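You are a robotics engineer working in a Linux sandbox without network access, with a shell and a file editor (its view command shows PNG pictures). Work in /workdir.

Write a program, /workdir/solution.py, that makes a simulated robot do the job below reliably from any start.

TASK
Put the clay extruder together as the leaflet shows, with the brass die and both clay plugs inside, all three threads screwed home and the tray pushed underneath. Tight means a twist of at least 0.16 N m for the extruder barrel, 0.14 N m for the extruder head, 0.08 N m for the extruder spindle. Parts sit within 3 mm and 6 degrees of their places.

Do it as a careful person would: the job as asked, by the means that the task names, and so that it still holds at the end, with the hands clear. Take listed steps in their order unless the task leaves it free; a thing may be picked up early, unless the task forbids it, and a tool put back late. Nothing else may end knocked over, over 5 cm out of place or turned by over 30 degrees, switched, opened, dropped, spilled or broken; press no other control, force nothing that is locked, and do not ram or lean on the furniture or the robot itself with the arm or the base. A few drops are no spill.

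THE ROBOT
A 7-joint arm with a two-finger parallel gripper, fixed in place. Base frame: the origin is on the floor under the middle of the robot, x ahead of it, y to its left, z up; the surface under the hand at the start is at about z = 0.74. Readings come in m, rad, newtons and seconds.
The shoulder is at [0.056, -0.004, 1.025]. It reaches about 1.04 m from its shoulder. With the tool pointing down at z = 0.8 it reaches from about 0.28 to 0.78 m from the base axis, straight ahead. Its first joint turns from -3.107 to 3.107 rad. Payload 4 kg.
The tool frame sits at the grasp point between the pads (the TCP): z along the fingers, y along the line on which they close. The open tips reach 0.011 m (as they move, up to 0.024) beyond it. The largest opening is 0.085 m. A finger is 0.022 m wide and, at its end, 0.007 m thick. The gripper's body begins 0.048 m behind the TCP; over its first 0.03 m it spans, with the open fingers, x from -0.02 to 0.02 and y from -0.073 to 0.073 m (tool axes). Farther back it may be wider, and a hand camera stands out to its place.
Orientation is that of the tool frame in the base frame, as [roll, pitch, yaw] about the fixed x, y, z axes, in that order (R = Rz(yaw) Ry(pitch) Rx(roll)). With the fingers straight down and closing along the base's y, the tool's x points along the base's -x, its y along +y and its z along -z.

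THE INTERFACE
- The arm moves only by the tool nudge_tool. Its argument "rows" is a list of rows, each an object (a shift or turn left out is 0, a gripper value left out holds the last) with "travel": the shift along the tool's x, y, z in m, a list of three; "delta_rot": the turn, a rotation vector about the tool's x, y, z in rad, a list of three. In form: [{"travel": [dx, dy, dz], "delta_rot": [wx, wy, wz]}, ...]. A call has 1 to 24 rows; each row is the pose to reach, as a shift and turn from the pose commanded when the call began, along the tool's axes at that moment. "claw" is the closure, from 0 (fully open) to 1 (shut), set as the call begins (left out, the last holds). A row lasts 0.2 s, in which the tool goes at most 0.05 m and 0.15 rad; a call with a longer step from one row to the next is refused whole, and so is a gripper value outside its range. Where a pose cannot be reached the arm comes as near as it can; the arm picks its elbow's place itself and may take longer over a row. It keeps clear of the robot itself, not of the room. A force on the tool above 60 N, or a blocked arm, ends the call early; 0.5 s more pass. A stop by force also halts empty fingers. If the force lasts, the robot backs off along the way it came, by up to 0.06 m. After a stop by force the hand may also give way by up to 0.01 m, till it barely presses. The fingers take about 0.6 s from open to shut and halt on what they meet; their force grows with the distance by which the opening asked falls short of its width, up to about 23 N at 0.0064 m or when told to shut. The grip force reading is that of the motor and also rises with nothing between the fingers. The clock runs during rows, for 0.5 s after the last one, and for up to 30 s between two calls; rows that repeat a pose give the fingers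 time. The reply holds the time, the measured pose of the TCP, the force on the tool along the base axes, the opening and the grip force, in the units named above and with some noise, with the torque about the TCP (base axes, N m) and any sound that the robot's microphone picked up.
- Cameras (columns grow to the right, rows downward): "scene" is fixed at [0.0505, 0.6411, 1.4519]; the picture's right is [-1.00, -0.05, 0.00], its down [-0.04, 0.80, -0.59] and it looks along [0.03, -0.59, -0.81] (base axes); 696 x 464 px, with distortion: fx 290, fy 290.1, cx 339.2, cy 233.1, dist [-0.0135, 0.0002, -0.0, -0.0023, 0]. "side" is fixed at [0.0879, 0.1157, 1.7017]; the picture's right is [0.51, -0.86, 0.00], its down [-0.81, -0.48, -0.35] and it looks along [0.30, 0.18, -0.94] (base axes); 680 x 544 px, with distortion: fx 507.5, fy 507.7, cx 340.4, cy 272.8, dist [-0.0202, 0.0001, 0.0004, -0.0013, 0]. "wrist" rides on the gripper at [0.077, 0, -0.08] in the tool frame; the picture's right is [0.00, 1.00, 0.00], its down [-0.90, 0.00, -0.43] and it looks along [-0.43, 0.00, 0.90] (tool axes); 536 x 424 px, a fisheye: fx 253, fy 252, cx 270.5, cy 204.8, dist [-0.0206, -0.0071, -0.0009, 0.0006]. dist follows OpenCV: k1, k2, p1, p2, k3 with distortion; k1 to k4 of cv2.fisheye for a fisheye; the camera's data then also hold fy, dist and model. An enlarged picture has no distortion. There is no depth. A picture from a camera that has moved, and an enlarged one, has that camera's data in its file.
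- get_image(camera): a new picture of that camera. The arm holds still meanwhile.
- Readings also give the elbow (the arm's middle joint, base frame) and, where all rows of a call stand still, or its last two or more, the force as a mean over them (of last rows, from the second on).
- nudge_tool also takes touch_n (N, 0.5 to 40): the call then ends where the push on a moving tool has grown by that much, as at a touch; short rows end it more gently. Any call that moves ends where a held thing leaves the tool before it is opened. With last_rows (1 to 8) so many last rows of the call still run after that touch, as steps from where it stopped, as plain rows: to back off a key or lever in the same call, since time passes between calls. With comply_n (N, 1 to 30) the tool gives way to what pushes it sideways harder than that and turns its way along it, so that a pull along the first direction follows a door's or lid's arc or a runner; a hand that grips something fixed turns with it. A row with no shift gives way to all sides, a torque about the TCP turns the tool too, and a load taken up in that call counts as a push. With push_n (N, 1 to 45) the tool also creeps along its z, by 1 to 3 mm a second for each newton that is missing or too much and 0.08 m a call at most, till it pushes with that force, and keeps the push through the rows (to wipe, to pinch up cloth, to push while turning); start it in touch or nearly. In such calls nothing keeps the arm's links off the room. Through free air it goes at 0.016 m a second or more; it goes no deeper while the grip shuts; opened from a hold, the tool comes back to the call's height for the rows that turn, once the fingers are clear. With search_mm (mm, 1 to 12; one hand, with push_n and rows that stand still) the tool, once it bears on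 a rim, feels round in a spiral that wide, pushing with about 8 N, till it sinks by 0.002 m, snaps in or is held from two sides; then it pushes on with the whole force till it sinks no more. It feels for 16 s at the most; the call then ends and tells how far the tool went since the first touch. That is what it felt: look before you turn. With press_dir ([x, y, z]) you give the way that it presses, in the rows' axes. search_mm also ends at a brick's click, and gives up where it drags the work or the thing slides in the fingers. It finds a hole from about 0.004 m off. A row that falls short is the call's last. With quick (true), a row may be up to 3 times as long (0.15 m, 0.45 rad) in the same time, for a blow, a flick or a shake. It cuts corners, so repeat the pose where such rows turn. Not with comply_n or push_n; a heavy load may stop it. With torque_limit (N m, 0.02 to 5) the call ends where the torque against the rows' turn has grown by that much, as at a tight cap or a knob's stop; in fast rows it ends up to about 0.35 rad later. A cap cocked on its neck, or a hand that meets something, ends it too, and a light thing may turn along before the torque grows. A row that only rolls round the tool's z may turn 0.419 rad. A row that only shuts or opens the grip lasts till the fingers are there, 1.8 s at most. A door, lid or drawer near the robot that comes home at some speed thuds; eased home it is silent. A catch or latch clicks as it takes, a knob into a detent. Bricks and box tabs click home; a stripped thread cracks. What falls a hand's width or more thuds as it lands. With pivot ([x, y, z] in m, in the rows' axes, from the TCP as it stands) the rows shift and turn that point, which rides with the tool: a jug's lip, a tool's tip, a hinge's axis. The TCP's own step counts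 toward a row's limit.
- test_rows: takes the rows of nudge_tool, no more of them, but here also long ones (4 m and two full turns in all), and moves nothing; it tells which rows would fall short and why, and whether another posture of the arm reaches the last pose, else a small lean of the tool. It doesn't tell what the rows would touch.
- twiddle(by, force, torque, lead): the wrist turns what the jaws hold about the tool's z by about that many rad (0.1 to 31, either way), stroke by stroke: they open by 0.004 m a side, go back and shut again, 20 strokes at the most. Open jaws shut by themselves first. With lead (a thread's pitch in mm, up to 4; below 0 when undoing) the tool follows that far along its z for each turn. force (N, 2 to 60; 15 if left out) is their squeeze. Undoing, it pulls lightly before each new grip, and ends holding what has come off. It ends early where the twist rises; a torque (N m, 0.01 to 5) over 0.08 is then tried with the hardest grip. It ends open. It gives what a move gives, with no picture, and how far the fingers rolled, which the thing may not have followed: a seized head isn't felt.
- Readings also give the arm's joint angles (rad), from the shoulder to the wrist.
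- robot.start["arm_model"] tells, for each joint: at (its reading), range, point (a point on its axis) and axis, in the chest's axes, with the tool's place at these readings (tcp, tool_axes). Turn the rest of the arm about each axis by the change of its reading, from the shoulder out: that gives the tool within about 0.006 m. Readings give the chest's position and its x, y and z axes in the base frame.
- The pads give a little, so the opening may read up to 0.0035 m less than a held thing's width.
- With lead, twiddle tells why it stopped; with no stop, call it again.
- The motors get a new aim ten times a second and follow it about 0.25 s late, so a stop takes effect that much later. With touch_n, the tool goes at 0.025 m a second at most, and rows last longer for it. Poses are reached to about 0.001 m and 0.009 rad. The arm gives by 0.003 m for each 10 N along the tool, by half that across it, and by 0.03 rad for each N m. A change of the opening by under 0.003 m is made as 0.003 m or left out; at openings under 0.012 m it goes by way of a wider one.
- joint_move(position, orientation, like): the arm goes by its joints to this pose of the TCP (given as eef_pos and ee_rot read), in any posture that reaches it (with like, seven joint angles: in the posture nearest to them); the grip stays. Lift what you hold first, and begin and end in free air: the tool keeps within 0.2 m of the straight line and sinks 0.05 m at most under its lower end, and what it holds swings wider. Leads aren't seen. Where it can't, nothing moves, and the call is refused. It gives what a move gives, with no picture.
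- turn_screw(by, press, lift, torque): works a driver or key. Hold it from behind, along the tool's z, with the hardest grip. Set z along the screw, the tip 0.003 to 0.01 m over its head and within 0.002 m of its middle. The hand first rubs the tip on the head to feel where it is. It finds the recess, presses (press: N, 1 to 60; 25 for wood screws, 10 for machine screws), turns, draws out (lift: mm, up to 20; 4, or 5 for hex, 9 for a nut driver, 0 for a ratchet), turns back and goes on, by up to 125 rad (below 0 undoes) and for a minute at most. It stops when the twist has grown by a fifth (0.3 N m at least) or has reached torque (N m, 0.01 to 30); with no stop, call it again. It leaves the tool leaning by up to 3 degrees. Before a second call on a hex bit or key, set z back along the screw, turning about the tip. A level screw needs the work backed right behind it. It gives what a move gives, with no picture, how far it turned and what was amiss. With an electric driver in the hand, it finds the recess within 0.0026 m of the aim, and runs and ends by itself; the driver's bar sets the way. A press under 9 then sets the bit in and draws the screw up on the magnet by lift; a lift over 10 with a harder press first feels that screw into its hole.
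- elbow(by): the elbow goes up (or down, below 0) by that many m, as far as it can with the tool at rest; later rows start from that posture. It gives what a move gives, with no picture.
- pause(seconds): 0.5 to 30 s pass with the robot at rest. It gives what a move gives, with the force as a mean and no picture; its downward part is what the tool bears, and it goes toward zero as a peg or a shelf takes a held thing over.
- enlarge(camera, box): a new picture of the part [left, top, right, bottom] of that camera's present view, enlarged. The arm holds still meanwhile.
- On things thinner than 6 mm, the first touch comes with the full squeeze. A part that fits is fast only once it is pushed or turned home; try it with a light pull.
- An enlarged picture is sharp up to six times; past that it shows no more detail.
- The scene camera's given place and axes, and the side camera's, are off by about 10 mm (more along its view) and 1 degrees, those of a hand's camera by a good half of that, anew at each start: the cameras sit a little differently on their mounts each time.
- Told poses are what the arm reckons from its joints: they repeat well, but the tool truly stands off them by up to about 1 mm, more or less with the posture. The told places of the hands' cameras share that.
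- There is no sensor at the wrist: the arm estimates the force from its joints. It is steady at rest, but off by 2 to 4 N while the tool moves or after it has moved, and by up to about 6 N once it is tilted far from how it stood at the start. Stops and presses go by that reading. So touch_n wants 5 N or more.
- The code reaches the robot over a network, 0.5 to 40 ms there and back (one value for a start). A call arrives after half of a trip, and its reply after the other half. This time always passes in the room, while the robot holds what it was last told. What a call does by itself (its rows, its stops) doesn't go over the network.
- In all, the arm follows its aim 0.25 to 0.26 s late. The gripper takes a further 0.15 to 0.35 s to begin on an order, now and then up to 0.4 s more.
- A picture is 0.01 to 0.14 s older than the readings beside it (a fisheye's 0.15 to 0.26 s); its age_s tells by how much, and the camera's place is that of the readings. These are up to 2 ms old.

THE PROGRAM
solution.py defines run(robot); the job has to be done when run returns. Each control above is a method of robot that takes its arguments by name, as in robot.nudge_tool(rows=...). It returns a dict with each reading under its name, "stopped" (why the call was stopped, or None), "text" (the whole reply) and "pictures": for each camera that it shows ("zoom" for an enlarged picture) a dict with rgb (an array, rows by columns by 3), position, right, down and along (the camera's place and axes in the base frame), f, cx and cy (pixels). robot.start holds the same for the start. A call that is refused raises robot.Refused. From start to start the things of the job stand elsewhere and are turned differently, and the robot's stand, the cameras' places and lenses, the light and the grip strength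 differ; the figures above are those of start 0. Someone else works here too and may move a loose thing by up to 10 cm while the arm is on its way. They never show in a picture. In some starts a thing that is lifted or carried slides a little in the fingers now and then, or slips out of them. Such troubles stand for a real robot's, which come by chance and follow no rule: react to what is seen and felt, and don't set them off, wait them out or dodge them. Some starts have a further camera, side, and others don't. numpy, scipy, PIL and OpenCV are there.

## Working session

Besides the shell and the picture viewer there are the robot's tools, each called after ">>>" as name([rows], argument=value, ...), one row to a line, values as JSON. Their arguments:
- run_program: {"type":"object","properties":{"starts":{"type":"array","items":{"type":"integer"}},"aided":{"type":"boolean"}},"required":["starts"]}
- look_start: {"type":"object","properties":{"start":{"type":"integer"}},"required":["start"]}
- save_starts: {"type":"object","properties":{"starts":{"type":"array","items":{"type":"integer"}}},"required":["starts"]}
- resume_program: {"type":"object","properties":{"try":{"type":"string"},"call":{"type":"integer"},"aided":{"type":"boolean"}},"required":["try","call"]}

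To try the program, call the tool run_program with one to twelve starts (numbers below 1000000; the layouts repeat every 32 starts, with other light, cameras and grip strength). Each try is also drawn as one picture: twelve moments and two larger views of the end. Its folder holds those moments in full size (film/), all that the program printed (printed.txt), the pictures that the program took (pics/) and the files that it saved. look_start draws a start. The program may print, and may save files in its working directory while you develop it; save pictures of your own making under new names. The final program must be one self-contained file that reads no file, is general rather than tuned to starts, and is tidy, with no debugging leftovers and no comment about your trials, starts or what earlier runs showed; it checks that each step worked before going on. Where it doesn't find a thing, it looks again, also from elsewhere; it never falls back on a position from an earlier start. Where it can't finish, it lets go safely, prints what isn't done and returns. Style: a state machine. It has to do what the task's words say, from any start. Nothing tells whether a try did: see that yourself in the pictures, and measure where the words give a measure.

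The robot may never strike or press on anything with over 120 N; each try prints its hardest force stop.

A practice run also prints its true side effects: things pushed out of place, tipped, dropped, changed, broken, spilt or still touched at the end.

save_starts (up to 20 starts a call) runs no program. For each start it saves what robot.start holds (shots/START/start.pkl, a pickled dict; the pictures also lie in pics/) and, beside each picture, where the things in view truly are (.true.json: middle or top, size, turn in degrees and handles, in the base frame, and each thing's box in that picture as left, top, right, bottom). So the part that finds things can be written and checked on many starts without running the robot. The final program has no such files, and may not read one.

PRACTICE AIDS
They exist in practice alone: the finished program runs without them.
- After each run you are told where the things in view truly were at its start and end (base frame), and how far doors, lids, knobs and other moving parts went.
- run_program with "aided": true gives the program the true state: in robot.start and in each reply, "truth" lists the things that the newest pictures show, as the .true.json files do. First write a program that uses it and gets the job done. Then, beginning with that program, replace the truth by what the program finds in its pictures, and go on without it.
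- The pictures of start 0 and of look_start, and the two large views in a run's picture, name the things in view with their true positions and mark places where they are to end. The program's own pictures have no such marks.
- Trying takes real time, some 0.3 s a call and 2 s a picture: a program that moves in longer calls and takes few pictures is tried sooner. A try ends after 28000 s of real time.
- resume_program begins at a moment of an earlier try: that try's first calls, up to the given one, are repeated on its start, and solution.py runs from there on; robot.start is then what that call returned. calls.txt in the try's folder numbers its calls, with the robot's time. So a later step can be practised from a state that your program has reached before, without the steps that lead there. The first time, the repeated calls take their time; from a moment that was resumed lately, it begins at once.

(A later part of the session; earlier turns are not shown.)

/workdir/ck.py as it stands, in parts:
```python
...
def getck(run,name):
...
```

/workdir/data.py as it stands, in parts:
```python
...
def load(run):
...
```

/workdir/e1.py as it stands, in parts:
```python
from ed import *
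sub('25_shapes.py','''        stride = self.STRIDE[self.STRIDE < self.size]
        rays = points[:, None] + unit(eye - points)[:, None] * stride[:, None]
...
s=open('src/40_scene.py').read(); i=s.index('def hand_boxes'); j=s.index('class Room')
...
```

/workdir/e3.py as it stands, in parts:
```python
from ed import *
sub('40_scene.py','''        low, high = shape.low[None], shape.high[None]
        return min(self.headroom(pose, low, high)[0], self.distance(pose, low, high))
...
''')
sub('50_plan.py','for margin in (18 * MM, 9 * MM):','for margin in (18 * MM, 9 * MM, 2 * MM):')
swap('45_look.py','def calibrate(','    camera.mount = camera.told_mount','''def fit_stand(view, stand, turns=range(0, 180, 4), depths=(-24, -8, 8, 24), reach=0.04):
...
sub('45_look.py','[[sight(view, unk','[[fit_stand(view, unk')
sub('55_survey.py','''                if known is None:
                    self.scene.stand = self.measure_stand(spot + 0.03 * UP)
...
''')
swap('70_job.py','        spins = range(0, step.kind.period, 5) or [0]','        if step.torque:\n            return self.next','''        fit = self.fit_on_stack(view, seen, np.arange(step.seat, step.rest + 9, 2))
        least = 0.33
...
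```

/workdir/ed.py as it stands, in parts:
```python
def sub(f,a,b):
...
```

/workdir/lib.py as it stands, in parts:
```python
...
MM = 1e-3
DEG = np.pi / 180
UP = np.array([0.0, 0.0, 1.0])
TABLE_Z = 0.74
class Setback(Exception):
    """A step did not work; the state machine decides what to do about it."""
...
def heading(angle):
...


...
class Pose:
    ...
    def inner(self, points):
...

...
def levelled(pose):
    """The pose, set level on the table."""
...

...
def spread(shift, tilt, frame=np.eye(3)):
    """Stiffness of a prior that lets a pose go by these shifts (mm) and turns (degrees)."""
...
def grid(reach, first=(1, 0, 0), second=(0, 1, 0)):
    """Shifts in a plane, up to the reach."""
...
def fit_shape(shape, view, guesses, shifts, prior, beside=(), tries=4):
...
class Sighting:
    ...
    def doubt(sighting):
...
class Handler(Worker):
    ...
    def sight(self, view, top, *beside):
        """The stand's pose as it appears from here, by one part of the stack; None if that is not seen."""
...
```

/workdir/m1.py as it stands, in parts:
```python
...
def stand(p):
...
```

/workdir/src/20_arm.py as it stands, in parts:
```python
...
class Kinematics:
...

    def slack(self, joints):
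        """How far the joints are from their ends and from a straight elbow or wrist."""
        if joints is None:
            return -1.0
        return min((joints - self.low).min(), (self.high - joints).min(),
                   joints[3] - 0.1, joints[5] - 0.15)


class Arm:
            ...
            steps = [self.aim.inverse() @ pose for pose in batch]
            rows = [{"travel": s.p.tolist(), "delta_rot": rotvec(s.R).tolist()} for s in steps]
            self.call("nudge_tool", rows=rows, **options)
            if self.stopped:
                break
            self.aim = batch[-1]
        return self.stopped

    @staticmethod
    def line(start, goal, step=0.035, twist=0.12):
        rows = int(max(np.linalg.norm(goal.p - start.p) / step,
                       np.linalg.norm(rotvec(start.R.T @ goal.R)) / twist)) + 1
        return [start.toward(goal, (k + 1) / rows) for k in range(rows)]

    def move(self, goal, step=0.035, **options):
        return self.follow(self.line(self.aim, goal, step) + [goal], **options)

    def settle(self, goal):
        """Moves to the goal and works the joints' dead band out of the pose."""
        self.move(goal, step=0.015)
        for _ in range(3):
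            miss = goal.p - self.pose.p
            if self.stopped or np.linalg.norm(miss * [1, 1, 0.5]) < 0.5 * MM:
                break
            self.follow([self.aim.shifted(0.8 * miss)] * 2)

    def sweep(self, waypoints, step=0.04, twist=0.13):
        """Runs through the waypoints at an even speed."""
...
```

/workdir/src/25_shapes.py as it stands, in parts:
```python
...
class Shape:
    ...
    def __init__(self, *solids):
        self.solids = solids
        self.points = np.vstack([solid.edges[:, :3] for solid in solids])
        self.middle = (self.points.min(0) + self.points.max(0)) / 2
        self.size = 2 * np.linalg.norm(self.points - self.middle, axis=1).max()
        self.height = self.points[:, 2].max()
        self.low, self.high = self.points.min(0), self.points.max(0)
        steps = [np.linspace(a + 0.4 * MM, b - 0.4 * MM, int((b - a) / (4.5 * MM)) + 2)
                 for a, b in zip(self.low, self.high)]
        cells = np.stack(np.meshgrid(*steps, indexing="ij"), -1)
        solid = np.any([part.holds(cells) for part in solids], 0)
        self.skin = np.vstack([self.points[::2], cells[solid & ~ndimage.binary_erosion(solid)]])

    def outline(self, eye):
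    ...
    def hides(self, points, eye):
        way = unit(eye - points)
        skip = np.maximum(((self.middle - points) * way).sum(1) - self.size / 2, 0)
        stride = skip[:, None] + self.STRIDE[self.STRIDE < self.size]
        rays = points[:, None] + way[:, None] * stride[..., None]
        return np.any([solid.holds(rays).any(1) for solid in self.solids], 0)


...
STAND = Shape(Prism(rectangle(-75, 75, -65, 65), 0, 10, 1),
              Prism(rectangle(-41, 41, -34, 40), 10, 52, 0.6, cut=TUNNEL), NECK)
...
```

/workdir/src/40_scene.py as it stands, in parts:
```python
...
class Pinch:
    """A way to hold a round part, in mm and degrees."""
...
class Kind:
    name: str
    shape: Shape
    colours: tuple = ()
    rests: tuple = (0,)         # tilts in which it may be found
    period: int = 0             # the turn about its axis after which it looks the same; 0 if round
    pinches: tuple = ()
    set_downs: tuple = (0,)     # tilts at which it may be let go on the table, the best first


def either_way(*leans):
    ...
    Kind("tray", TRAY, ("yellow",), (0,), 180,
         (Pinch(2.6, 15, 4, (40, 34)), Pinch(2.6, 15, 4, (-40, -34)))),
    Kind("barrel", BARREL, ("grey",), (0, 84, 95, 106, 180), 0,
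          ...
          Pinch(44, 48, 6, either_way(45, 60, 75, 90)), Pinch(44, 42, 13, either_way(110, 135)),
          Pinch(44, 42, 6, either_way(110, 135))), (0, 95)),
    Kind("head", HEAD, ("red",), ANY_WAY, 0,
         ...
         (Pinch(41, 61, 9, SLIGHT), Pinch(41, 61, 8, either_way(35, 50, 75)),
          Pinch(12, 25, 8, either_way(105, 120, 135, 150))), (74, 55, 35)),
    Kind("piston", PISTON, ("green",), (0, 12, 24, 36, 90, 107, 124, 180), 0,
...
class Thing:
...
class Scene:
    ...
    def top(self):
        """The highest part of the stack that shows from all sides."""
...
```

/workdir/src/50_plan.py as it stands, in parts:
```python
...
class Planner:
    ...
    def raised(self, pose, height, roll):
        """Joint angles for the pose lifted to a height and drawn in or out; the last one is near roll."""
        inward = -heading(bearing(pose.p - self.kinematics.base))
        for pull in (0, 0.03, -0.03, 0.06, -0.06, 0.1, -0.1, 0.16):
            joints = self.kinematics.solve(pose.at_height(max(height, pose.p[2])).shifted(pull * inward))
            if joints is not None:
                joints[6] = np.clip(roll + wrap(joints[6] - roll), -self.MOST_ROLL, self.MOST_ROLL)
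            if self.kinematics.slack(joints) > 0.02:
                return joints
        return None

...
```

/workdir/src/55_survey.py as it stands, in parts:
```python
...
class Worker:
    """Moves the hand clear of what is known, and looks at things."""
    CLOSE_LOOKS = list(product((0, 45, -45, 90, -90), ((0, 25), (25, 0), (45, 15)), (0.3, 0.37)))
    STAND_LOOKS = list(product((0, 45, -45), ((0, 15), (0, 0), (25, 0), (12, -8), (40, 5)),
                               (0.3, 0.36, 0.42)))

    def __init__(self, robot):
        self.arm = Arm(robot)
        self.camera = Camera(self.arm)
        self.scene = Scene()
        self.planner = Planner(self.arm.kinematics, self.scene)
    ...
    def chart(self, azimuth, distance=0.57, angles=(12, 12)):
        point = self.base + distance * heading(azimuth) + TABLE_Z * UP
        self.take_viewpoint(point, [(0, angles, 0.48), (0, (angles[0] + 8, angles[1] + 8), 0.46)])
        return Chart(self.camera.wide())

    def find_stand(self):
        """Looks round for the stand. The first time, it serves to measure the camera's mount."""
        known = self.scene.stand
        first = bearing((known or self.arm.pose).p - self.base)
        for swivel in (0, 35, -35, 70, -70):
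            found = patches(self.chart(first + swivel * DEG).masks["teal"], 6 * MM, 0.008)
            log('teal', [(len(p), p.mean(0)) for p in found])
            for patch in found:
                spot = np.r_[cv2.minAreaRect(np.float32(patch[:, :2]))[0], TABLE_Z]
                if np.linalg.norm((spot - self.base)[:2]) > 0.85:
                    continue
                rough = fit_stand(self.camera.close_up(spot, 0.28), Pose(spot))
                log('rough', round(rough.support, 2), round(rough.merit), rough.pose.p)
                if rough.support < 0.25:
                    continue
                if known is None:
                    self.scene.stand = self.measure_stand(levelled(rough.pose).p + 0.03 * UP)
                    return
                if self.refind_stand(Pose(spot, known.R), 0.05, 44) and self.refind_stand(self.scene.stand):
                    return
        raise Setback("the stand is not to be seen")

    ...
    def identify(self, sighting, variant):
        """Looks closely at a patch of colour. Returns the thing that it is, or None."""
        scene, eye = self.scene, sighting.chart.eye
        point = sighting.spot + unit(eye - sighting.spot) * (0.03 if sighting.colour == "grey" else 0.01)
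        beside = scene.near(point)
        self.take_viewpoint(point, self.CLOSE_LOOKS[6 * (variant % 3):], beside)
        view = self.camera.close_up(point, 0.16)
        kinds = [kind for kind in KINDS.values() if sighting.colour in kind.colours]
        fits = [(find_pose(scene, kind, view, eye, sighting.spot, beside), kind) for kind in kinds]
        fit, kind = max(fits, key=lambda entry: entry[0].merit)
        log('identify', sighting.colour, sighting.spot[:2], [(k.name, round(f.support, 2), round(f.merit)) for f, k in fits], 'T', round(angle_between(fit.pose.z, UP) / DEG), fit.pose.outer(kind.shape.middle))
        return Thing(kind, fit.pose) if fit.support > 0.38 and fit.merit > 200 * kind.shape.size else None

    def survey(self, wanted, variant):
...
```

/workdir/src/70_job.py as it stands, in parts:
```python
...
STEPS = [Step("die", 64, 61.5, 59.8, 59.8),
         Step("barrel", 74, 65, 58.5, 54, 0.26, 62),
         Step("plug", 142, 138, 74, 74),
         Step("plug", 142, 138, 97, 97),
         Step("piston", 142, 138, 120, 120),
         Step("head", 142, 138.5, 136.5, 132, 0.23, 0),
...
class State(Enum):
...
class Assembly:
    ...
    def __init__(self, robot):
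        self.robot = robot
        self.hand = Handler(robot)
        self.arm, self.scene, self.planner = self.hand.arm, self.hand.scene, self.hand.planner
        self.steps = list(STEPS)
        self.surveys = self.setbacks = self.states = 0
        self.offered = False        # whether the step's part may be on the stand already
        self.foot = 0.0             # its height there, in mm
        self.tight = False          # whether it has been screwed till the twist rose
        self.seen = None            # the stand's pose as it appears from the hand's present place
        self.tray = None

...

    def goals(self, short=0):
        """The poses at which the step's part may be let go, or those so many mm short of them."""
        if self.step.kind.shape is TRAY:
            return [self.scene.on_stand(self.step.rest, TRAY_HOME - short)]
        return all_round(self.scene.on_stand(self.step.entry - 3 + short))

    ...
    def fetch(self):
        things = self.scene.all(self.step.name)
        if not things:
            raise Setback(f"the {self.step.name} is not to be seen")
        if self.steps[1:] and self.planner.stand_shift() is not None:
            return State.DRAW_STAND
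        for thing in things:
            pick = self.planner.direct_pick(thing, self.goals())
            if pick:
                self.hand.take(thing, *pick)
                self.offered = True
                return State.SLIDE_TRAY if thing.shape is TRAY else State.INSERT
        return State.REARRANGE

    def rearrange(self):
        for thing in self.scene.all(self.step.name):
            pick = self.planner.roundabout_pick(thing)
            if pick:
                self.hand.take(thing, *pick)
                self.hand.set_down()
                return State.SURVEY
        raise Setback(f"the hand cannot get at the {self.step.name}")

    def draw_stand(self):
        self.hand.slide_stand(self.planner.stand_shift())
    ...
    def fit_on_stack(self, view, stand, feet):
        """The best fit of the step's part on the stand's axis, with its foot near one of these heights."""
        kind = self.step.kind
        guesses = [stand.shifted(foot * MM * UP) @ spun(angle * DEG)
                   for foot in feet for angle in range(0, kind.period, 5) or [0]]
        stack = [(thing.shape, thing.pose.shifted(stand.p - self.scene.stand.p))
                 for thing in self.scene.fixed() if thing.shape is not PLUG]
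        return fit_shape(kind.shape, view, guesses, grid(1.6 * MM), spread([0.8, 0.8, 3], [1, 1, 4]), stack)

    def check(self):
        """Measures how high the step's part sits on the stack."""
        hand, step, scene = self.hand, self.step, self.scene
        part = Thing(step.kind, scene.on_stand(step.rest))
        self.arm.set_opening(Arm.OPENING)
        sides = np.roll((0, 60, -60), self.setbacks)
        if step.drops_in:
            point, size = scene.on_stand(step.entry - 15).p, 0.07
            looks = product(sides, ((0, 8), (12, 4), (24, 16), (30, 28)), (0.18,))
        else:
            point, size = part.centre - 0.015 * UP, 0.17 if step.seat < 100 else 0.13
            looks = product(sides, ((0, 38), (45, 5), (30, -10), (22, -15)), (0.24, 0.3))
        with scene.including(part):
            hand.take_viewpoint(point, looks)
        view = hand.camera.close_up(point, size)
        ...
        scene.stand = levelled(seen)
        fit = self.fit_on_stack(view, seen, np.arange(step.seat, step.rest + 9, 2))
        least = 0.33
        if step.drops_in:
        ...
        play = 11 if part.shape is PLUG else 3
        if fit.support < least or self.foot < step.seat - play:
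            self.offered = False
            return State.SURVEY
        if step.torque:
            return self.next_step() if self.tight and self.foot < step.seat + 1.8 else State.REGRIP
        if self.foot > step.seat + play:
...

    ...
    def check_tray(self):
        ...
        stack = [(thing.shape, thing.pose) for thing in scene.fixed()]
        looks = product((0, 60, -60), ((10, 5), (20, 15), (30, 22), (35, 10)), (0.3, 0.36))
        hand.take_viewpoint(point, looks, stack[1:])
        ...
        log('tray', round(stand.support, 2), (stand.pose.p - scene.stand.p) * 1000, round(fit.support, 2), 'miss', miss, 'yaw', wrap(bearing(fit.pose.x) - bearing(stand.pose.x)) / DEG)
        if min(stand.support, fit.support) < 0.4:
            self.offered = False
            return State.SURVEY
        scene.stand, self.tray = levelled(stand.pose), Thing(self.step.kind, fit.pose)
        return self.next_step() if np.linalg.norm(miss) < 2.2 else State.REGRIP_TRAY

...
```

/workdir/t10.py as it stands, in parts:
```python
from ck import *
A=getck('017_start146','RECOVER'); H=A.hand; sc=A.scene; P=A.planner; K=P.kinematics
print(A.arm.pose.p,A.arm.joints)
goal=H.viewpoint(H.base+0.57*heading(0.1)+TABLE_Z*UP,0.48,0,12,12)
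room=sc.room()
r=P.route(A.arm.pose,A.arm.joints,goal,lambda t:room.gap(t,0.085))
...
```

```bash
cd /workdir && python3 - <<'EOF'
from ed import *
# mast
sub('20_arm.py','''    def slack(self, joints):
        """How far the joints are from their ends and from a straight elbow or wrist."""
        if joints is None:
            return -1.0
        return min((joints - self.low).min(), (self.high - joints).min(),
                   joints[3] - 0.1, joints[5] - 0.15)
''','''    @staticmethod
    def most_swivel(joints):
        """The robot's mast is in the first joint's way, and its head sooner for a high elbow."""
        return 1.45 + 0.3 * joints[1]

    def slack(self, joints):
        """How far the joints are from their ends, from the mast and from a straight elbow or wrist."""
        if joints is None:
            return -1.0
        return min((joints - self.low).min(), (self.high - joints).min(),
                   self.most_swivel(joints) - joints[0], joints[3] - 0.1, joints[5] - 0.15)
''')
sub('50_plan.py','''            if joints is not None:
                joints[6]''','''            if joints is not None:
                joints[0] = min(joints[0], self.kinematics.most_swivel(joints) - 0.04)
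                joints[6]''')
sub('55_survey.py','''        point = self.base + distance * heading(azimuth) + TABLE_Z * UP
''','''        point = self.base + distance * heading(min(azimuth, self.MOST_AZIMUTH)) + TABLE_Z * UP
''')
sub('55_survey.py','''    CLOSE_LOOKS =''','''    MOST_AZIMUTH = 80 * DEG     # of a wide view, so that the elbow stays off the mast
    CLOSE_LOOKS =''')
sub('55_survey.py','''        for swivel in (0, 35, -35, 70, -70):
''','''        for swivel in (0, -35, 35, -70, 70):
''')
# phantoms
sub('25_shapes.py','''        solid = np.any([part.holds(cells) for part in solids], 0)
        self.skin = np.vstack([self.points[::2], cells[solid & ~ndimage.binary_erosion(solid)]])
''','''        filled = self.holds(cells)
        self.skin = np.vstack([self.points[::2], cells[filled & ~ndimage.binary_erosion(filled)]])

    def holds(self, points):
        return np.any([solid.holds(points) for solid in self.solids], 0)
''')
sub('25_shapes.py','''        rays = points[:, None] + way[:, None] * stride[..., None]
        return np.any([solid.holds(rays).any(1) for solid in self.solids], 0)
''','''        return self.holds(points[:, None] + way[:, None] * stride[..., None]).any(1)
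''')
sub('55_survey.py','''        return Thing(kind, fit.pose) if fit.support > 0.38 and fit.merit > 200 * kind.shape.size else None
''','''        thing = Thing(kind, fit.pose)
        buried = STAND.holds(scene.stand.inner(thing.points)).mean() > 0.1
        return thing if fit.support > 0.38 and fit.merit > kind.least_merit and not buried else None
''')
sub('40_scene.py','''    set_downs: tuple = (0,)     # tilts at which it may be let go on the table, the best first
''','''    set_downs: tuple = (0,)     # tilts at which it may be let go on the table, the best first
    least_merit: float = 13     # of a fit that is believed
''')
sub('40_scene.py','''Pinch(2.6, 15, 4, (-40, -34)))),''','''Pinch(2.6, 15, 4, (-40, -34))), (0,), 24),''')
sub('40_scene.py','''either_way(110, 135))), (0, 95)),''','''either_way(110, 135))), (0, 95), 16),''')
sub('40_scene.py','''(74, 55, 35)),''','''(74, 55, 35), 17),''')
# check
sub('70_job.py','''        return fit_shape(kind.shape, view, guesses, grid(1.6 * MM), spread([0.8, 0.8, 3], [1, 1, 4]), stack)
''','''        fits = [fit_shape(kind.shape, view, guesses, grid(reach), spread([0.8, 0.8, 3], [1, 1, 4]), stack)
                for reach in (0, 1.6 * MM)]
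        return max(fits, key=lambda fit: fit.merit)
''')
sub('70_job.py','''        sides = np.roll((0, 60, -60), self.setbacks)
''','''        sides = np.roll((0, 60, -60), self.setbacks + self.doubts)
''')
sub('70_job.py','''        if fit.support < least or self.foot < step.seat - play:
            self.offered = False
            return State.SURVEY
''','''        if fit.support < least or self.foot < step.seat - play:
            return self.doubt(State.CHECK)
''')
sub('70_job.py','''        looks = product((0, 60, -60), ((10, 5)''','''        looks = product(np.roll((0, 60, -60), self.doubts), ((10, 5)''')
sub('70_job.py','''        if min(stand.support, fit.support) < 0.4:
            self.offered = False
            return State.SURVEY
''','''        if min(stand.support, fit.support) < 0.4:
            return self.doubt(State.CHECK_TRAY)
''')
sub('70_job.py','''    def goals(self, short=0):''','''    def doubt(self, check):
        """The part was not seen in its place: looks once more from another side, then on the table."""
        self.doubts += 1
        self.offered = self.doubts % 2 == 1
        return check if self.offered else State.SURVEY

    def goals(self, short=0):''')
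sub('70_job.py','''        self.surveys = self.setbacks = self.states = 0
''','''        self.surveys = self.setbacks = self.doubts = self.states = 0
''')
sub('70_job.py','''        self.setbacks = self.states = 0
        self.offered = self.tight''','''        self.setbacks = self.doubts = self.states = 0
        self.offered = self.tight''')
sub('70_job.py','''        if not things:
            raise Setback(f"the {self.step.name} is not to be seen")
''','''        if not things:
            self.offered = self.doubts > 0
            raise Setback(f"the {self.step.name} is not to be seen")
''')
sub('70_job.py','''                return State.SURVEY
        raise Setback(f"the hand cannot get at the {self.step.name}")
''','''                return State.SURVEY
        self.offered = self.doubts > 0
        raise Setback(f"the hand cannot get at the {self.step.name}")
''')
EOF
./build.sh full; cat > t13.py <<'EOF'
import glob,re,lib,sys
from data import *; from ck import getck
import io,contextlib
from multiprocessing import Pool
def one(r):
    run=r[5:]
    try:
        with contextlib.redirect_stdout(io.StringIO()): A=getck(run,'FETCH_plug')
    except IndexError: return run
    start,cam,views=load(run)
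    cam.mount=A.hand.camera.mount; o=[]
    for v in [v for v in views if v.tag in('CHECK plug','CHECK piston')][:4]:
        A.scene.stack=[(s.kind,s.seat) for s in STEPS[:2]]
        seen=A.hand.sight(v,A.scene.top())
        if seen is None: o.append('none'); continue
        A.scene.stand=levelled(seen)
        A.steps=STEPS[4:] if 'piston' in v.tag else STEPS[3:]
        f=A.fit_on_stack(v,seen,np.arange(A.step.seat,A.step.rest+9,2)); g=A.fit_on_stack(v,seen,[A.step.seat-23])
        o.append('%s %.2f@%.0f/%.2f'%(v.tag[6:9],f.support,seen.inner(f.pose.p)[2]*1000,g.support))
    return run+' '+' | '.join(o)
with Pool(4) as p: print('\n'.join(p.map(one,sorted(glob.glob('runs/01[78]_*')))))
EOF
python3 t13.py; sed -i "s/017_start146/018_start304/; s/heading(0.1)/heading(1.39)/" t10.py; python3 t10.py
```

```text
017_start133 plu 0.36@101/0.81 | plu 0.89@98/0.46 | pis 0.89@121/0.39
017_start145 plu 0.59@94/0.91 | plu 0.86@98/0.36 | pis 0.87@122/0.56
017_start146
017_start147 plu 0.59@96/0.87 | plu 0.85@98/0.24 | pis 0.78@122/0.57
017_start148 plu 0.56@95/0.90 | plu 0.93@97/0.21 | pis 0.91@121/0.44
017_start150 plu 0.73@92/0.90 | plu 0.87@98/0.31 | pis 0.86@121/0.50
017_start151 plu 0.44@96/0.77 | plu 0.82@97/0.47 | pis 0.78@121/0.18
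017_start153 plu 0.44@100/0.92 | plu 0.86@97/0.28 | pis 0.84@121/0.45
017_start154 plu 0.62@96/0.86 | plu 0.79@98/0.32 | pis 0.82@122/0.43
017_start155 plu 0.52@95/0.89 | plu 0.87@98/0.32 | pis 0.84@121/0.46
017_start156 plu 0.62@93/0.87 | plu 0.65@104/0.46 | pis 0.89@122/0.61
017_start159 plu 0.59@98/0.83 | plu 0.89@98/0.45 | pis 0.80@122/0.45
018_start292 plu 0.44@91/0.72 | plu 0.84@97/0.31 | pis 0.83@121/0.33
018_start300 plu 0.56@90/0.84 | plu 0.83@98/0.26 | pis 0.83@122/0.42
018_start301 plu 0.49@93/0.89 | plu 0.88@97/0.31 | pis 0.85@121/0.50
018_start302 plu 0.63@93/0.92 | plu 0.83@98/0.46 | pis 0.91@122/0.47
018_start303 plu 0.47@97/0.87 | plu 0.90@97/0.26 | pis 0.89@122/0.47
018_start304
018_start305 plu 0.54@96/0.83 | plu 0.80@98/0.37
018_start306 plu 0.62@95/0.85 | plu 0.83@98/0.29 | pis 0.85@122/0.50
018_start307 plu 0.30@96/0.83 | plu 0.72@98/0.15 | pis 0.84@121/0.44
018_start308 plu 0.39@97/0.88 | plu 0.84@98/0.32 | pis 0.87@121/0.37
018_start309 plu 0.37@94/0.88 | plu 0.81@98/0.21 | pis 0.84@122/0.43
018_start310 plu 0.44@92/0.85 | plu 0.89@97/0.21 | pis 0.80@122/0.42
runs/018_start304/ck_3_RECOVER_die.pkl
[-0.0265  0.4626  1.0607] [ 1.641  0.393 -0.169  1.323  0.061  1.426  1.306]
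[-0.013  0.465  1.061] [ 1.72  0.38 -0.    1.33 -0.    1.42  1.36]
[0.002 0.467 1.061] [ 1.69  0.38 -0.    1.33 -0.    1.42  1.36]
[0.018 0.469 1.061] [ 1.66  0.38 -0.    1.33 -0.    1.42  1.36]
[0.033 0.47  1.061] [ 1.63  0.38 -0.    1.33 -0.    1.42  1.36]
[0.048 0.47  1.061] [ 1.59  0.38 -0.    1.33 -0.    1.42  1.36]
[0.063 0.471 1.061] [ 1.56  0.38 -0.    1.33 -0.    1.42  1.36]
[0.079 0.47  1.061] [ 1.53  0.38 -0.    1.33 -0.    1.42  1.36]
[0.086 0.474 1.067] [ 1.51  0.38 -0.    1.32 -0.    1.42  1.22]
[0.093 0.478 1.073] [ 1.5   0.37 -0.    1.31 -0.    1.41  1.08]
[0.1   0.482 1.079] [ 1.49  0.36 -0.    1.3  -0.    1.41  0.95]
[0.107 0.485 1.085] [ 1.47  0.36 -0.    1.29 -0.    1.4   0.81]
[0.114 0.489 1.092] [ 1.46  0.35 -0.    1.28 -0.    1.4   0.68]
[0.121 0.492 1.098] [ 1.45  0.34 -0.    1.27 -0.    1.39  0.54]
[0.129 0.495 1.105] [ 1.43  0.34 -0.    1.27 -0.    1.39  0.41]
[0.136 0.498 1.112] [ 1.42  0.33 -0.    1.26 -0.    1.38  0.27]
[0.144 0.5   1.119] [ 1.4   0.33 -0.    1.25 -0.    1.38  0.13]
[0.151 0.502 1.126] [ 1.39  0.32 -0.    1.24  0.    1.37 -0.  ]
[0.153 0.502 1.126] [ 1.39  0.32 -0.    1.24 -0.    1.37  0.  ]
```

>>> run_program(starts=[304,311,312,313,314,315,316,317,318,319,320,321], aided=false)

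```text
start 304: the program ran to its end; ended at 690 s after 279 calls; force stops 0; side effects: none; picture: runs/020_start304/film.png
truly, at the start (base frame, m): clay extruder stand middle [0.445, 0.481, 0.772], turned -48.0 degrees; brass twig die middle [0.298, 0.356, 0.747], turned 70.0 degrees; grey clay plug middle [0.041, 0.586, 0.757], turned 106.0 degrees; grey clay plug middle [0.198, 0.655, 0.763], turned 139.0 degrees; extruder piston middle [0.311, 0.548, 0.752], turned -2.0 degrees; yellow catch tray middle [0.656, 0.235, 0.762], turned -42.0 degrees; extruder barrel middle [0.336, 0.316, 0.766], turned 114.0 degrees; extruder head middle [0.659, 0.378, 0.765], turned 111.0 degrees; extruder spindle middle [0.533, 0.293, 0.785], turned -42.0 degrees; blue ribbon die middle [0.075, 0.642, 0.759], turned -41.0 degrees; red star die middle [0.204, 0.531, 0.759], turned -41.0 degrees; die ware board middle [0.211, 0.67, 0.746], turned -41.0 degrees
truly, at the end (base frame, m): clay extruder stand middle [0.445, 0.481, 0.772], turned -48.0 degrees; brass twig die middle [0.444, 0.482, 0.807], turned 4.0 degrees; grey clay plug middle [0.445, 0.482, 0.848], turned -3.0 degrees; grey clay plug middle [0.445, 0.48, 0.825], turned 132.0 degrees; extruder piston middle [0.444, 0.481, 0.872], turned -79.0 degrees; yellow catch tray middle [0.428, 0.465, 0.761], turned 132.0 degrees; extruder barrel middle [0.445, 0.481, 0.838], turned -11.0 degrees; extruder head middle [0.445, 0.481, 0.885], turned -107.0 degrees; extruder spindle middle [0.445, 0.481, 0.918], turned 26.0 degrees; red star die middle [0.204, 0.531, 0.759], turned -41.0 degrees; extruder ware board middle [0.585, 0.246, 0.761], turned -42.0 degrees
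The extruder is assembled.

start 311: the program ran to its end; ended at 689 s after 289 calls; force stops 0; side effects: none; picture: runs/020_start311/film.png
truly, at the start (base frame, m): clay extruder stand middle [0.562, 0.3, 0.772], turned -33.0 degrees; brass twig die middle [0.444, 0.171, 0.747], turned 78.0 degrees; grey clay plug middle [0.514, 0.438, 0.751], turned -96.0 degrees; grey clay plug middle [0.289, 0.466, 0.763], turned 134.0 degrees; extruder piston middle [0.353, 0.518, 0.764], turned 146.0 degrees; yellow catch tray middle [0.758, 0.058, 0.762], turned -46.0 degrees; extruder barrel middle [0.648, -0.001, 0.777], turned -145.0 degrees; extruder head middle [0.793, -0.041, 0.76], turned 107.0 degrees; extruder spindle middle [0.639, 0.124, 0.785], turned -46.0 degrees; red star die middle [0.283, 0.342, 0.759], turned -46.0 degrees; extruder ware board middle [0.687, 0.074, 0.761], turned -46.0 degrees
truly, at the end (base frame, m): clay extruder stand middle [0.562, 0.3, 0.772], turned -33.0 degrees; brass twig die middle [0.563, 0.301, 0.807], turned 76.0 degrees; grey clay plug middle [0.563, 0.3, 0.848], turned -143.0 degrees; grey clay plug middle [0.563, 0.3, 0.825], turned 114.0 degrees; extruder piston middle [0.562, 0.3, 0.872], turned 110.0 degrees; yellow catch tray middle [0.551, 0.281, 0.761], turned -33.0 degrees; extruder barrel middle [0.562, 0.3, 0.838], turned -77.0 degrees; extruder head middle [0.562, 0.3, 0.885], turned -120.0 degrees; extruder spindle middle [0.562, 0.3, 0.918], turned 75.0 degrees; red star die middle [0.283, 0.342, 0.759], turned -46.0 degrees; extruder ware board middle [0.687, 0.074, 0.761], turned -46.0 degrees; die ware board middle [0.303, 0.48, 0.746], turned -46.0 degrees
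The extruder is assembled.

start 312: the program ran to its end; ended at 838 s after 368 calls; force stops 0; side effects: none; picture: runs/020_start312/film.png
truly, at the start (base frame, m): clay extruder stand middle [0.466, 0.529, 0.772], turned -42.0 degrees; brass twig die middle [0.188, 0.494, 0.755], turned 136.0 degrees; grey clay plug middle [0.296, 0.73, 0.763], turned -103.0 degrees; grey clay plug middle [0.241, 0.656, 0.763], turned 132.0 degrees; extruder piston middle [0.298, 0.432, 0.752], turned -163.0 degrees; yellow catch tray middle [0.705, 0.271, 0.762], turned -51.0 degrees; extruder barrel middle [0.356, 0.351, 0.766], turned 102.0 degrees; extruder head middle [0.719, 0.163, 0.76], turned 111.0 degrees; extruder spindle middle [0.591, 0.346, 0.785], turned -51.0 degrees; extruder ware board middle [0.636, 0.292, 0.761], turned -51.0 degrees
truly, at the end (base frame, m): clay extruder stand middle [0.466, 0.529, 0.772], turned -42.0 degrees; brass twig die middle [0.466, 0.528, 0.807], turned 28.0 degrees; grey clay plug middle [0.466, 0.528, 0.848], turned -126.0 degrees; grey clay plug middle [0.466, 0.528, 0.825], turned 86.0 degrees; extruder piston middle [0.466, 0.528, 0.872], turned 67.0 degrees; yellow catch tray middle [0.451, 0.512, 0.761], turned 138.0 degrees; extruder barrel middle [0.466, 0.529, 0.838], turned -80.0 degrees; extruder head middle [0.466, 0.529, 0.885], turned -121.0 degrees; extruder spindle middle [0.466, 0.529, 0.918], turned -13.0 degrees; red star die middle [0.231, 0.533, 0.759], turned -48.0 degrees
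The extruder is assembled.

start 313: the program ran to its end; ended at 695 s after 286 calls; force stops 0; side effects: none; picture: runs/020_start313/film.png
truly, at the start (base frame, m): clay extruder stand middle [0.545, 0.369, 0.772], turned -34.0 degrees; brass twig die middle [0.189, 0.43, 0.747], turned -60.0 degrees; grey clay plug middle [0.422, 0.497, 0.763], turned -25.0 degrees; grey clay plug middle [0.322, 0.524, 0.763], turned 130.0 degrees; extruder piston middle [0.478, 0.547, 0.764], turned 110.0 degrees; yellow catch tray middle [0.755, 0.124, 0.762], turned -47.0 degrees; extruder barrel middle [0.505, 0.125, 0.777], turned -72.0 degrees; extruder head middle [0.7, 0.226, 0.765], turned -29.0 degrees; extruder spindle middle [0.637, 0.191, 0.785], turned -47.0 degrees; extruder ware board middle [0.685, 0.14, 0.761], turned -47.0 degrees
truly, at the end (base frame, m): clay extruder stand middle [0.546, 0.369, 0.772], turned -34.0 degrees; brass twig die middle [0.546, 0.37, 0.807], turned -59.0 degrees; grey clay plug middle [0.546, 0.37, 0.848], turned -51.0 degrees; grey clay plug middle [0.545, 0.369, 0.825], turned 115.0 degrees; extruder piston middle [0.546, 0.37, 0.872], turned 105.0 degrees; yellow catch tray middle [0.535, 0.35, 0.761], turned -34.0 degrees; extruder barrel middle [0.546, 0.369, 0.838], turned -78.0 degrees; extruder head middle [0.546, 0.369, 0.885], turned 83.0 degrees; extruder spindle middle [0.546, 0.369, 0.918], turned -19.0 degrees; red star die middle [0.308, 0.401, 0.759], turned -50.0 degrees; extruder ware board middle [0.685, 0.14, 0.761], turned -47.0 degrees; die ware board middle [0.337, 0.537, 0.746], turned -50.0 degrees
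The extruder is assembled.

start 314: the program ran to its end; ended at 693 s after 292 calls; force stops 0; side effects: none; picture: runs/020_start314/film.png
truly, at the start (base frame, m): clay extruder stand middle [0.464, 0.426, 0.772], turned -30.0 degrees; brass twig die middle [0.308, 0.671, 0.759], turned 147.0 degrees; grey clay plug middle [0.336, 0.349, 0.751], turned 19.0 degrees; grey clay plug middle [0.237, 0.612, 0.763], turned 125.0 degrees; extruder piston middle [0.432, 0.631, 0.764], turned -10.0 degrees; yellow catch tray middle [0.693, 0.195, 0.762], turned -46.0 degrees; extruder barrel middle [0.409, 0.347, 0.766], turned -98.0 degrees; extruder head middle [0.566, 0.07, 0.765], turned -166.0 degrees; extruder spindle middle [0.574, 0.261, 0.785], turned -46.0 degrees; red star die middle [0.211, 0.491, 0.759], turned -55.0 degrees; extruder ware board middle [0.623, 0.211, 0.761], turned -46.0 degrees; die ware board middle [0.254, 0.624, 0.746], turned -55.0 degrees; blue ribbon die middle [0.115, 0.631, 0.759], turned -55.0 degrees
truly, at the end (base frame, m): clay extruder stand middle [0.464, 0.426, 0.772], turned -30.0 degrees; brass twig die middle [0.465, 0.426, 0.807], turned 118.0 degrees; grey clay plug middle [0.464, 0.426, 0.848], turned 22.0 degrees; grey clay plug middle [0.464, 0.424, 0.825], turned 98.0 degrees; extruder piston middle [0.465, 0.425, 0.872], turned -29.0 degrees; yellow catch tray middle [0.455, 0.405, 0.761], turned 150.0 degrees; extruder barrel middle [0.464, 0.426, 0.838], turned -18.0 degrees; extruder head middle [0.464, 0.426, 0.885], turned -1.0 degrees; extruder spindle middle [0.464, 0.426, 0.918], turned 31.0 degrees; red star die middle [0.211, 0.491, 0.759], turned -55.0 degrees;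 extruder ware board middle [0.623, 0.211, 0.761], turned -46.0 degrees
The extruder is assembled.

start 315: the program ran to its end; ended at 698 s after 281 calls; force stops 0; side effects: none; picture: runs/020_start315/film.png
truly, at the start (base frame, m): clay extruder stand middle [0.454, 0.348, 0.772], turned -70.0 degrees; brass twig die middle [0.205, 0.291, 0.75], turned -68.0 degrees; grey clay plug middle [0.139, 0.516, 0.763], turned 133.0 degrees; grey clay plug middle [0.201, 0.5, 0.763], turned 136.0 degrees; extruder piston middle [0.053, 0.421, 0.752], turned -75.0 degrees; yellow catch tray middle [0.668, 0.103, 0.762], turned -45.0 degrees; extruder barrel middle [0.414, 0.142, 0.772], turned 157.0 degrees; extruder head middle [0.542, 0.042, 0.765], turned -122.0 degrees; extruder spindle middle [0.548, 0.166, 0.785], turned -45.0 degrees; red star die middle [0.201, 0.376, 0.759], turned -44.0 degrees; die ware board middle [0.215, 0.515, 0.746], turned -44.0 degrees; blue ribbon die middle [0.078, 0.493, 0.759], turned -44.0 degrees
truly, at the end (base frame, m): clay extruder stand middle [0.454, 0.348, 0.772], turned -71.0 degrees; brass twig die middle [0.453, 0.349, 0.807], turned 166.0 degrees; grey clay plug middle [0.453, 0.347, 0.848], turned 124.0 degrees; grey clay plug middle [0.454, 0.35, 0.825], turned 162.0 degrees; extruder piston middle [0.454, 0.349, 0.872], turned -168.0 degrees; yellow catch tray middle [0.432, 0.34, 0.761], turned -71.0 degrees; extruder barrel middle [0.454, 0.348, 0.838], turned -40.0 degrees; extruder head middle [0.454, 0.348, 0.885], turned -22.0 degrees; extruder spindle middle [0.454, 0.348, 0.918], turned 15.0 degrees; red star die middle [0.201, 0.376, 0.759], turned -44.0 degrees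; die ware board middle [0.215, 0.515, 0.746], turned -44.0 degrees; extruder ware board middle [0.598, 0.117, 0.761], turned -45.0 degrees
The extruder is assembled.

start 316: the program ran to its end; ended at 661 s after 277 calls; force stops 0; side effects: none; picture: runs/020_start316/film.png
truly, at the start (base frame, m): clay extruder stand middle [0.509, 0.363, 0.772], turned -47.0 degrees; brass twig die middle [0.364, 0.196, 0.747], turned -92.0 degrees; grey clay plug middle [0.354, 0.337, 0.751], turned -99.0 degrees; grey clay plug middle [0.265, 0.52, 0.763], turned 130.0 degrees; extruder piston middle [0.397, 0.586, 0.764], turned 148.0 degrees; yellow catch tray middle [0.731, 0.088, 0.762], turned -47.0 degrees; extruder barrel middle [0.453, 0.204, 0.766], turned 58.0 degrees; extruder head middle [0.574, 0.226, 0.761], turned 45.0 degrees; extruder spindle middle [0.612, 0.155, 0.785], turned -47.0 degrees; extruder ware board middle [0.66, 0.104, 0.761], turned -47.0 degrees; red star die middle [0.251, 0.397, 0.759], turned -50.0 degrees; extruder leaflet middle [0.71, 0.53, 0.873], turned -42.0 degrees; die ware board middle [0.28, 0.533, 0.746], turned -50.0 degrees
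truly, at the end (base frame, m): clay extruder stand middle [0.509, 0.363, 0.772], turned -47.0 degrees; brass twig die middle [0.509, 0.364, 0.807], turned -80.0 degrees; grey clay plug middle [0.509, 0.362, 0.848], turned -106.0 degrees; grey clay plug middle [0.509, 0.363, 0.825], turned 109.0 degrees; extruder piston middle [0.508, 0.364, 0.872], turned 132.0 degrees; yellow catch tray middle [0.493, 0.347, 0.761], turned 132.0 degrees; extruder barrel middle [0.509, 0.363, 0.838], turned -57.0 degrees; extruder head middle [0.509, 0.363, 0.885], turned -171.0 degrees; extruder spindle middle [0.509, 0.363, 0.918], turned 28.0 degrees; red star die middle [0.251, 0.397, 0.759], turned -50.0 degrees; die ware board middle [0.28, 0.533, 0.746], turned -50.0 degrees
The extruder is assembled.

start 317: the program ran to its end; ended at 765 s after 334 calls; force stops 0; side effects: none; picture: runs/020_start317/film.png
truly, at the start (base frame, m): clay extruder stand middle [0.513, 0.372, 0.772], turned -45.0 degrees; brass twig die middle [0.318, 0.33, 0.747], turned 174.0 degrees; grey clay plug middle [0.441, 0.624, 0.763], turned -29.0 degrees; grey clay plug middle [0.302, 0.554, 0.763], turned 140.0 degrees; extruder piston middle [0.244, 0.566, 0.764], turned -53.0 degrees; yellow catch tray middle [0.76, 0.14, 0.762], turned -49.0 degrees; extruder barrel middle [0.702, 0.461, 0.765], turned -98.0 degrees; extruder head middle [0.655, -0.033, 0.762], turned -171.0 degrees; extruder spindle middle [0.644, 0.212, 0.785], turned -49.0 degrees; blue ribbon die middle [0.179, 0.54, 0.759], turned -40.0 degrees; red star die middle [0.31, 0.431, 0.759], turned -40.0 degrees; die ware board middle [0.315, 0.57, 0.746], turned -40.0 degrees
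truly, at the end (base frame, m): clay extruder stand middle [0.512, 0.372, 0.772], turned -45.0 degrees; brass twig die middle [0.513, 0.373, 0.807], turned 173.0 degrees; grey clay plug middle [0.513, 0.372, 0.848], turned -36.0 degrees; grey clay plug middle [0.512, 0.373, 0.825], turned 53.0 degrees; extruder piston middle [0.513, 0.373, 0.872], turned -61.0 degrees; yellow catch tray middle [0.497, 0.356, 0.761], turned 135.0 degrees; extruder barrel middle [0.512, 0.372, 0.838], turned 27.0 degrees; extruder head middle [0.512, 0.372, 0.885], turned -57.0 degrees; extruder spindle middle [0.512, 0.372, 0.918], turned 12.0 degrees; red star die middle [0.31, 0.431, 0.759], turned -40.0 degrees
fetch: the fingers did not close on the plug as they should
The extruder is assembled.

start 318: the program ran to its end; ended at 721 s after 295 calls; force stops 0; side effects: none; picture: runs/020_start318/film.png
truly, at the start (base frame, m): clay extruder stand middle [0.492, 0.484, 0.772], turned -48.0 degrees; brass twig die middle [0.169, 0.548, 0.759], turned -45.0 degrees; grey clay plug middle [0.33, 0.344, 0.751], turned 56.0 degrees; grey clay plug middle [0.251, 0.647, 0.763], turned 132.0 degrees; extruder piston middle [0.323, 0.516, 0.759], turned 166.0 degrees; yellow catch tray middle [0.725, 0.235, 0.762], turned -49.0 degrees; extruder barrel middle [0.526, 0.209, 0.777], turned -70.0 degrees; extruder head middle [0.631, 0.422, 0.763], turned 46.0 degrees; extruder spindle middle [0.609, 0.306, 0.785], turned -49.0 degrees; red star die middle [0.242, 0.524, 0.759], turned -48.0 degrees; extruder ware board middle [0.655, 0.254, 0.761], turned -49.0 degrees; die ware board middle [0.266, 0.661, 0.746], turned -48.0 degrees
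truly, at the end (base frame, m): clay extruder stand middle [0.491, 0.484, 0.772], turned -48.0 degrees; brass twig die middle [0.492, 0.484, 0.807], turned -124.0 degrees; grey clay plug middle [0.492, 0.485, 0.848], turned 56.0 degrees; grey clay plug middle [0.491, 0.484, 0.825], turned 97.0 degrees; extruder piston middle [0.491, 0.484, 0.872], turned -93.0 degrees; yellow catch tray middle [0.475, 0.47, 0.761], turned 132.0 degrees; extruder barrel middle [0.491, 0.484, 0.838], turned 147.0 degrees; extruder head middle [0.491, 0.484, 0.885], turned 28.0 degrees; extruder spindle middle [0.491, 0.484, 0.918], turned -15.0 degrees; red star die middle [0.242, 0.524, 0.759], turned -48.0 degrees
The extruder is assembled.

start 319: the program ran to its end; ended at 716 s after 289 calls; force stops 0; side effects: none; picture: runs/020_start319/film.png
truly, at the start (base frame, m): clay extruder stand middle [0.498, 0.471, 0.772], turned -33.0 degrees; brass twig die middle [0.411, 0.682, 0.759], turned 23.0 degrees; grey clay plug middle [0.417, 0.592, 0.751], turned -92.0 degrees; grey clay plug middle [0.268, 0.654, 0.763], turned 139.0 degrees; extruder piston middle [0.27, 0.454, 0.76], turned -43.0 degrees; yellow catch tray middle [0.732, 0.241, 0.762], turned -42.0 degrees; extruder barrel middle [0.689, 0.132, 0.777], turned -56.0 degrees; extruder head middle [0.626, 0.07, 0.765], turned 72.0 degrees; extruder spindle middle [0.608, 0.298, 0.785], turned -42.0 degrees; extruder ware board middle [0.66, 0.252, 0.761], turned -42.0 degrees
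truly, at the end (base frame, m): clay extruder stand middle [0.498, 0.471, 0.772], turned -33.0 degrees; brass twig die middle [0.498, 0.471, 0.807], turned 8.0 degrees; grey clay plug middle [0.498, 0.472, 0.848], turned 169.0 degrees; grey clay plug middle [0.497, 0.471, 0.825], turned 108.0 degrees; extruder piston middle [0.498, 0.471, 0.872], turned -155.0 degrees; yellow catch tray middle [0.485, 0.451, 0.761], turned -33.0 degrees; extruder barrel middle [0.498, 0.471, 0.838], turned -77.0 degrees; extruder head middle [0.498, 0.471, 0.885], turned 110.0 degrees; extruder spindle middle [0.498, 0.471, 0.918], turned -18.0 degrees; red star die middle [0.273, 0.53, 0.759], turned -41.0 degrees; extruder ware board middle [0.66, 0.252, 0.761], turned -42.0 degrees
The extruder is assembled.

start 320: the program ran to its end; ended at 667 s after 273 calls; force stops 0; side effects: none; picture: runs/020_start320/film.png
truly, at the start (base frame, m): clay extruder stand middle [0.429, 0.398, 0.772], turned -47.0 degrees; brass twig die middle [0.156, 0.526, 0.759], turned 173.0 degrees; grey clay plug middle [0.172, 0.364, 0.751], turned 15.0 degrees; grey clay plug middle [0.188, 0.578, 0.763], turned 137.0 degrees; extruder piston middle [0.336, 0.469, 0.752], turned 149.0 degrees; yellow catch tray middle [0.647, 0.168, 0.762], turned -48.0 degrees; extruder barrel middle [0.311, 0.24, 0.766], turned 157.0 degrees; extruder head middle [0.533, 0.095, 0.765], turned -53.0 degrees; extruder spindle middle [0.53, 0.237, 0.785], turned -48.0 degrees; extruder ware board middle [0.577, 0.185, 0.761], turned -48.0 degrees; red star die middle [0.188, 0.454, 0.759], turned -43.0 degrees
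truly, at the end (base frame, m): clay extruder stand middle [0.429, 0.398, 0.772], turned -47.0 degrees; brass twig die middle [0.429, 0.398, 0.807], turned 142.0 degrees; grey clay plug middle [0.43, 0.397, 0.848], turned -15.0 degrees; grey clay plug middle [0.429, 0.398, 0.825], turned 88.0 degrees; extruder piston middle [0.429, 0.398, 0.872], turned 62.0 degrees; yellow catch tray middle [0.412, 0.384, 0.761], turned 133.0 degrees; extruder barrel middle [0.429, 0.398, 0.838], turned -69.0 degrees; extruder head middle [0.429, 0.398, 0.885], turned 31.0 degrees; extruder spindle middle [0.429, 0.398, 0.918], turned 28.0 degrees; red star die middle [0.188, 0.454, 0.759], turned -43.0 degrees; extruder ware board middle [0.577, 0.185, 0.761], turned -48.0 degrees
The extruder is assembled.

start 321: the program ran to its end; ended at 1068 s after 528 calls; force stops 0; side effects: none; picture: runs/020_start321/film.png
truly, at the start (base frame, m): clay extruder stand middle [0.57, 0.32, 0.772], turned -40.0 degrees; brass twig die middle [0.458, 0.401, 0.75], turned 82.0 degrees; grey clay plug middle [0.453, 0.574, 0.763], turned -109.0 degrees; grey clay plug middle [0.335, 0.494, 0.763], turned 133.0 degrees; extruder piston middle [0.431, 0.246, 0.752], turned -127.0 degrees; yellow catch tray middle [0.797, 0.101, 0.762], turned -50.0 degrees; extruder barrel middle [0.5, 0.181, 0.766], turned -68.0 degrees; extruder head middle [0.664, 0.046, 0.765], turned -14.0 degrees; extruder spindle middle [0.683, 0.174, 0.785], turned -50.0 degrees; red star die middle [0.328, 0.37, 0.759], turned -47.0 degrees; die ware board middle [0.35, 0.507, 0.746], turned -47.0 degrees; blue ribbon die middle [0.211, 0.494, 0.759], turned -47.0 degrees
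truly, at the end (base frame, m): clay extruder stand middle [0.57, 0.32, 0.772], turned -40.0 degrees; brass twig die middle [0.571, 0.32, 0.807], turned -89.0 degrees; grey clay plug middle [0.571, 0.321, 0.848], turned -136.0 degrees; grey clay plug middle [0.569, 0.32, 0.825], turned 115.0 degrees; extruder piston middle [0.57, 0.32, 0.872], turned -127.0 degrees; yellow catch tray middle [0.556, 0.303, 0.761], turned -40.0 degrees; extruder barrel middle [0.57, 0.32, 0.838], turned -91.0 degrees; extruder head middle [0.57, 0.32, 0.885], turned 80.0 degrees; extruder spindle middle [0.57, 0.32, 0.918], turned 22.0 degrees; red star die middle [0.328, 0.37, 0.759], turned -47.0 degrees; die ware board middle [0.35, 0.507, 0.746], turned -47.0 degrees; blue ribbon die middle [0.211, 0.494, 0.759], turned -47.0 degrees
insert: the arm was stopped on its way: stopped in row 5: the held thing left the tool; the commanded pose is now the measured one
slide_tray: the arm was stopped on its way: stopped in row 10: the held thing left the tool; the commanded pose is now the measured one
fetch: lifting the tray was stopped: stopped in row 5: the held thing left the tool; the commanded pose is now the measured one
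slide_tray: the arm was stopped on its way: stopped in row 8: the held thing left the tool; the commanded pose is now the measured one
The extruder is assembled.
```

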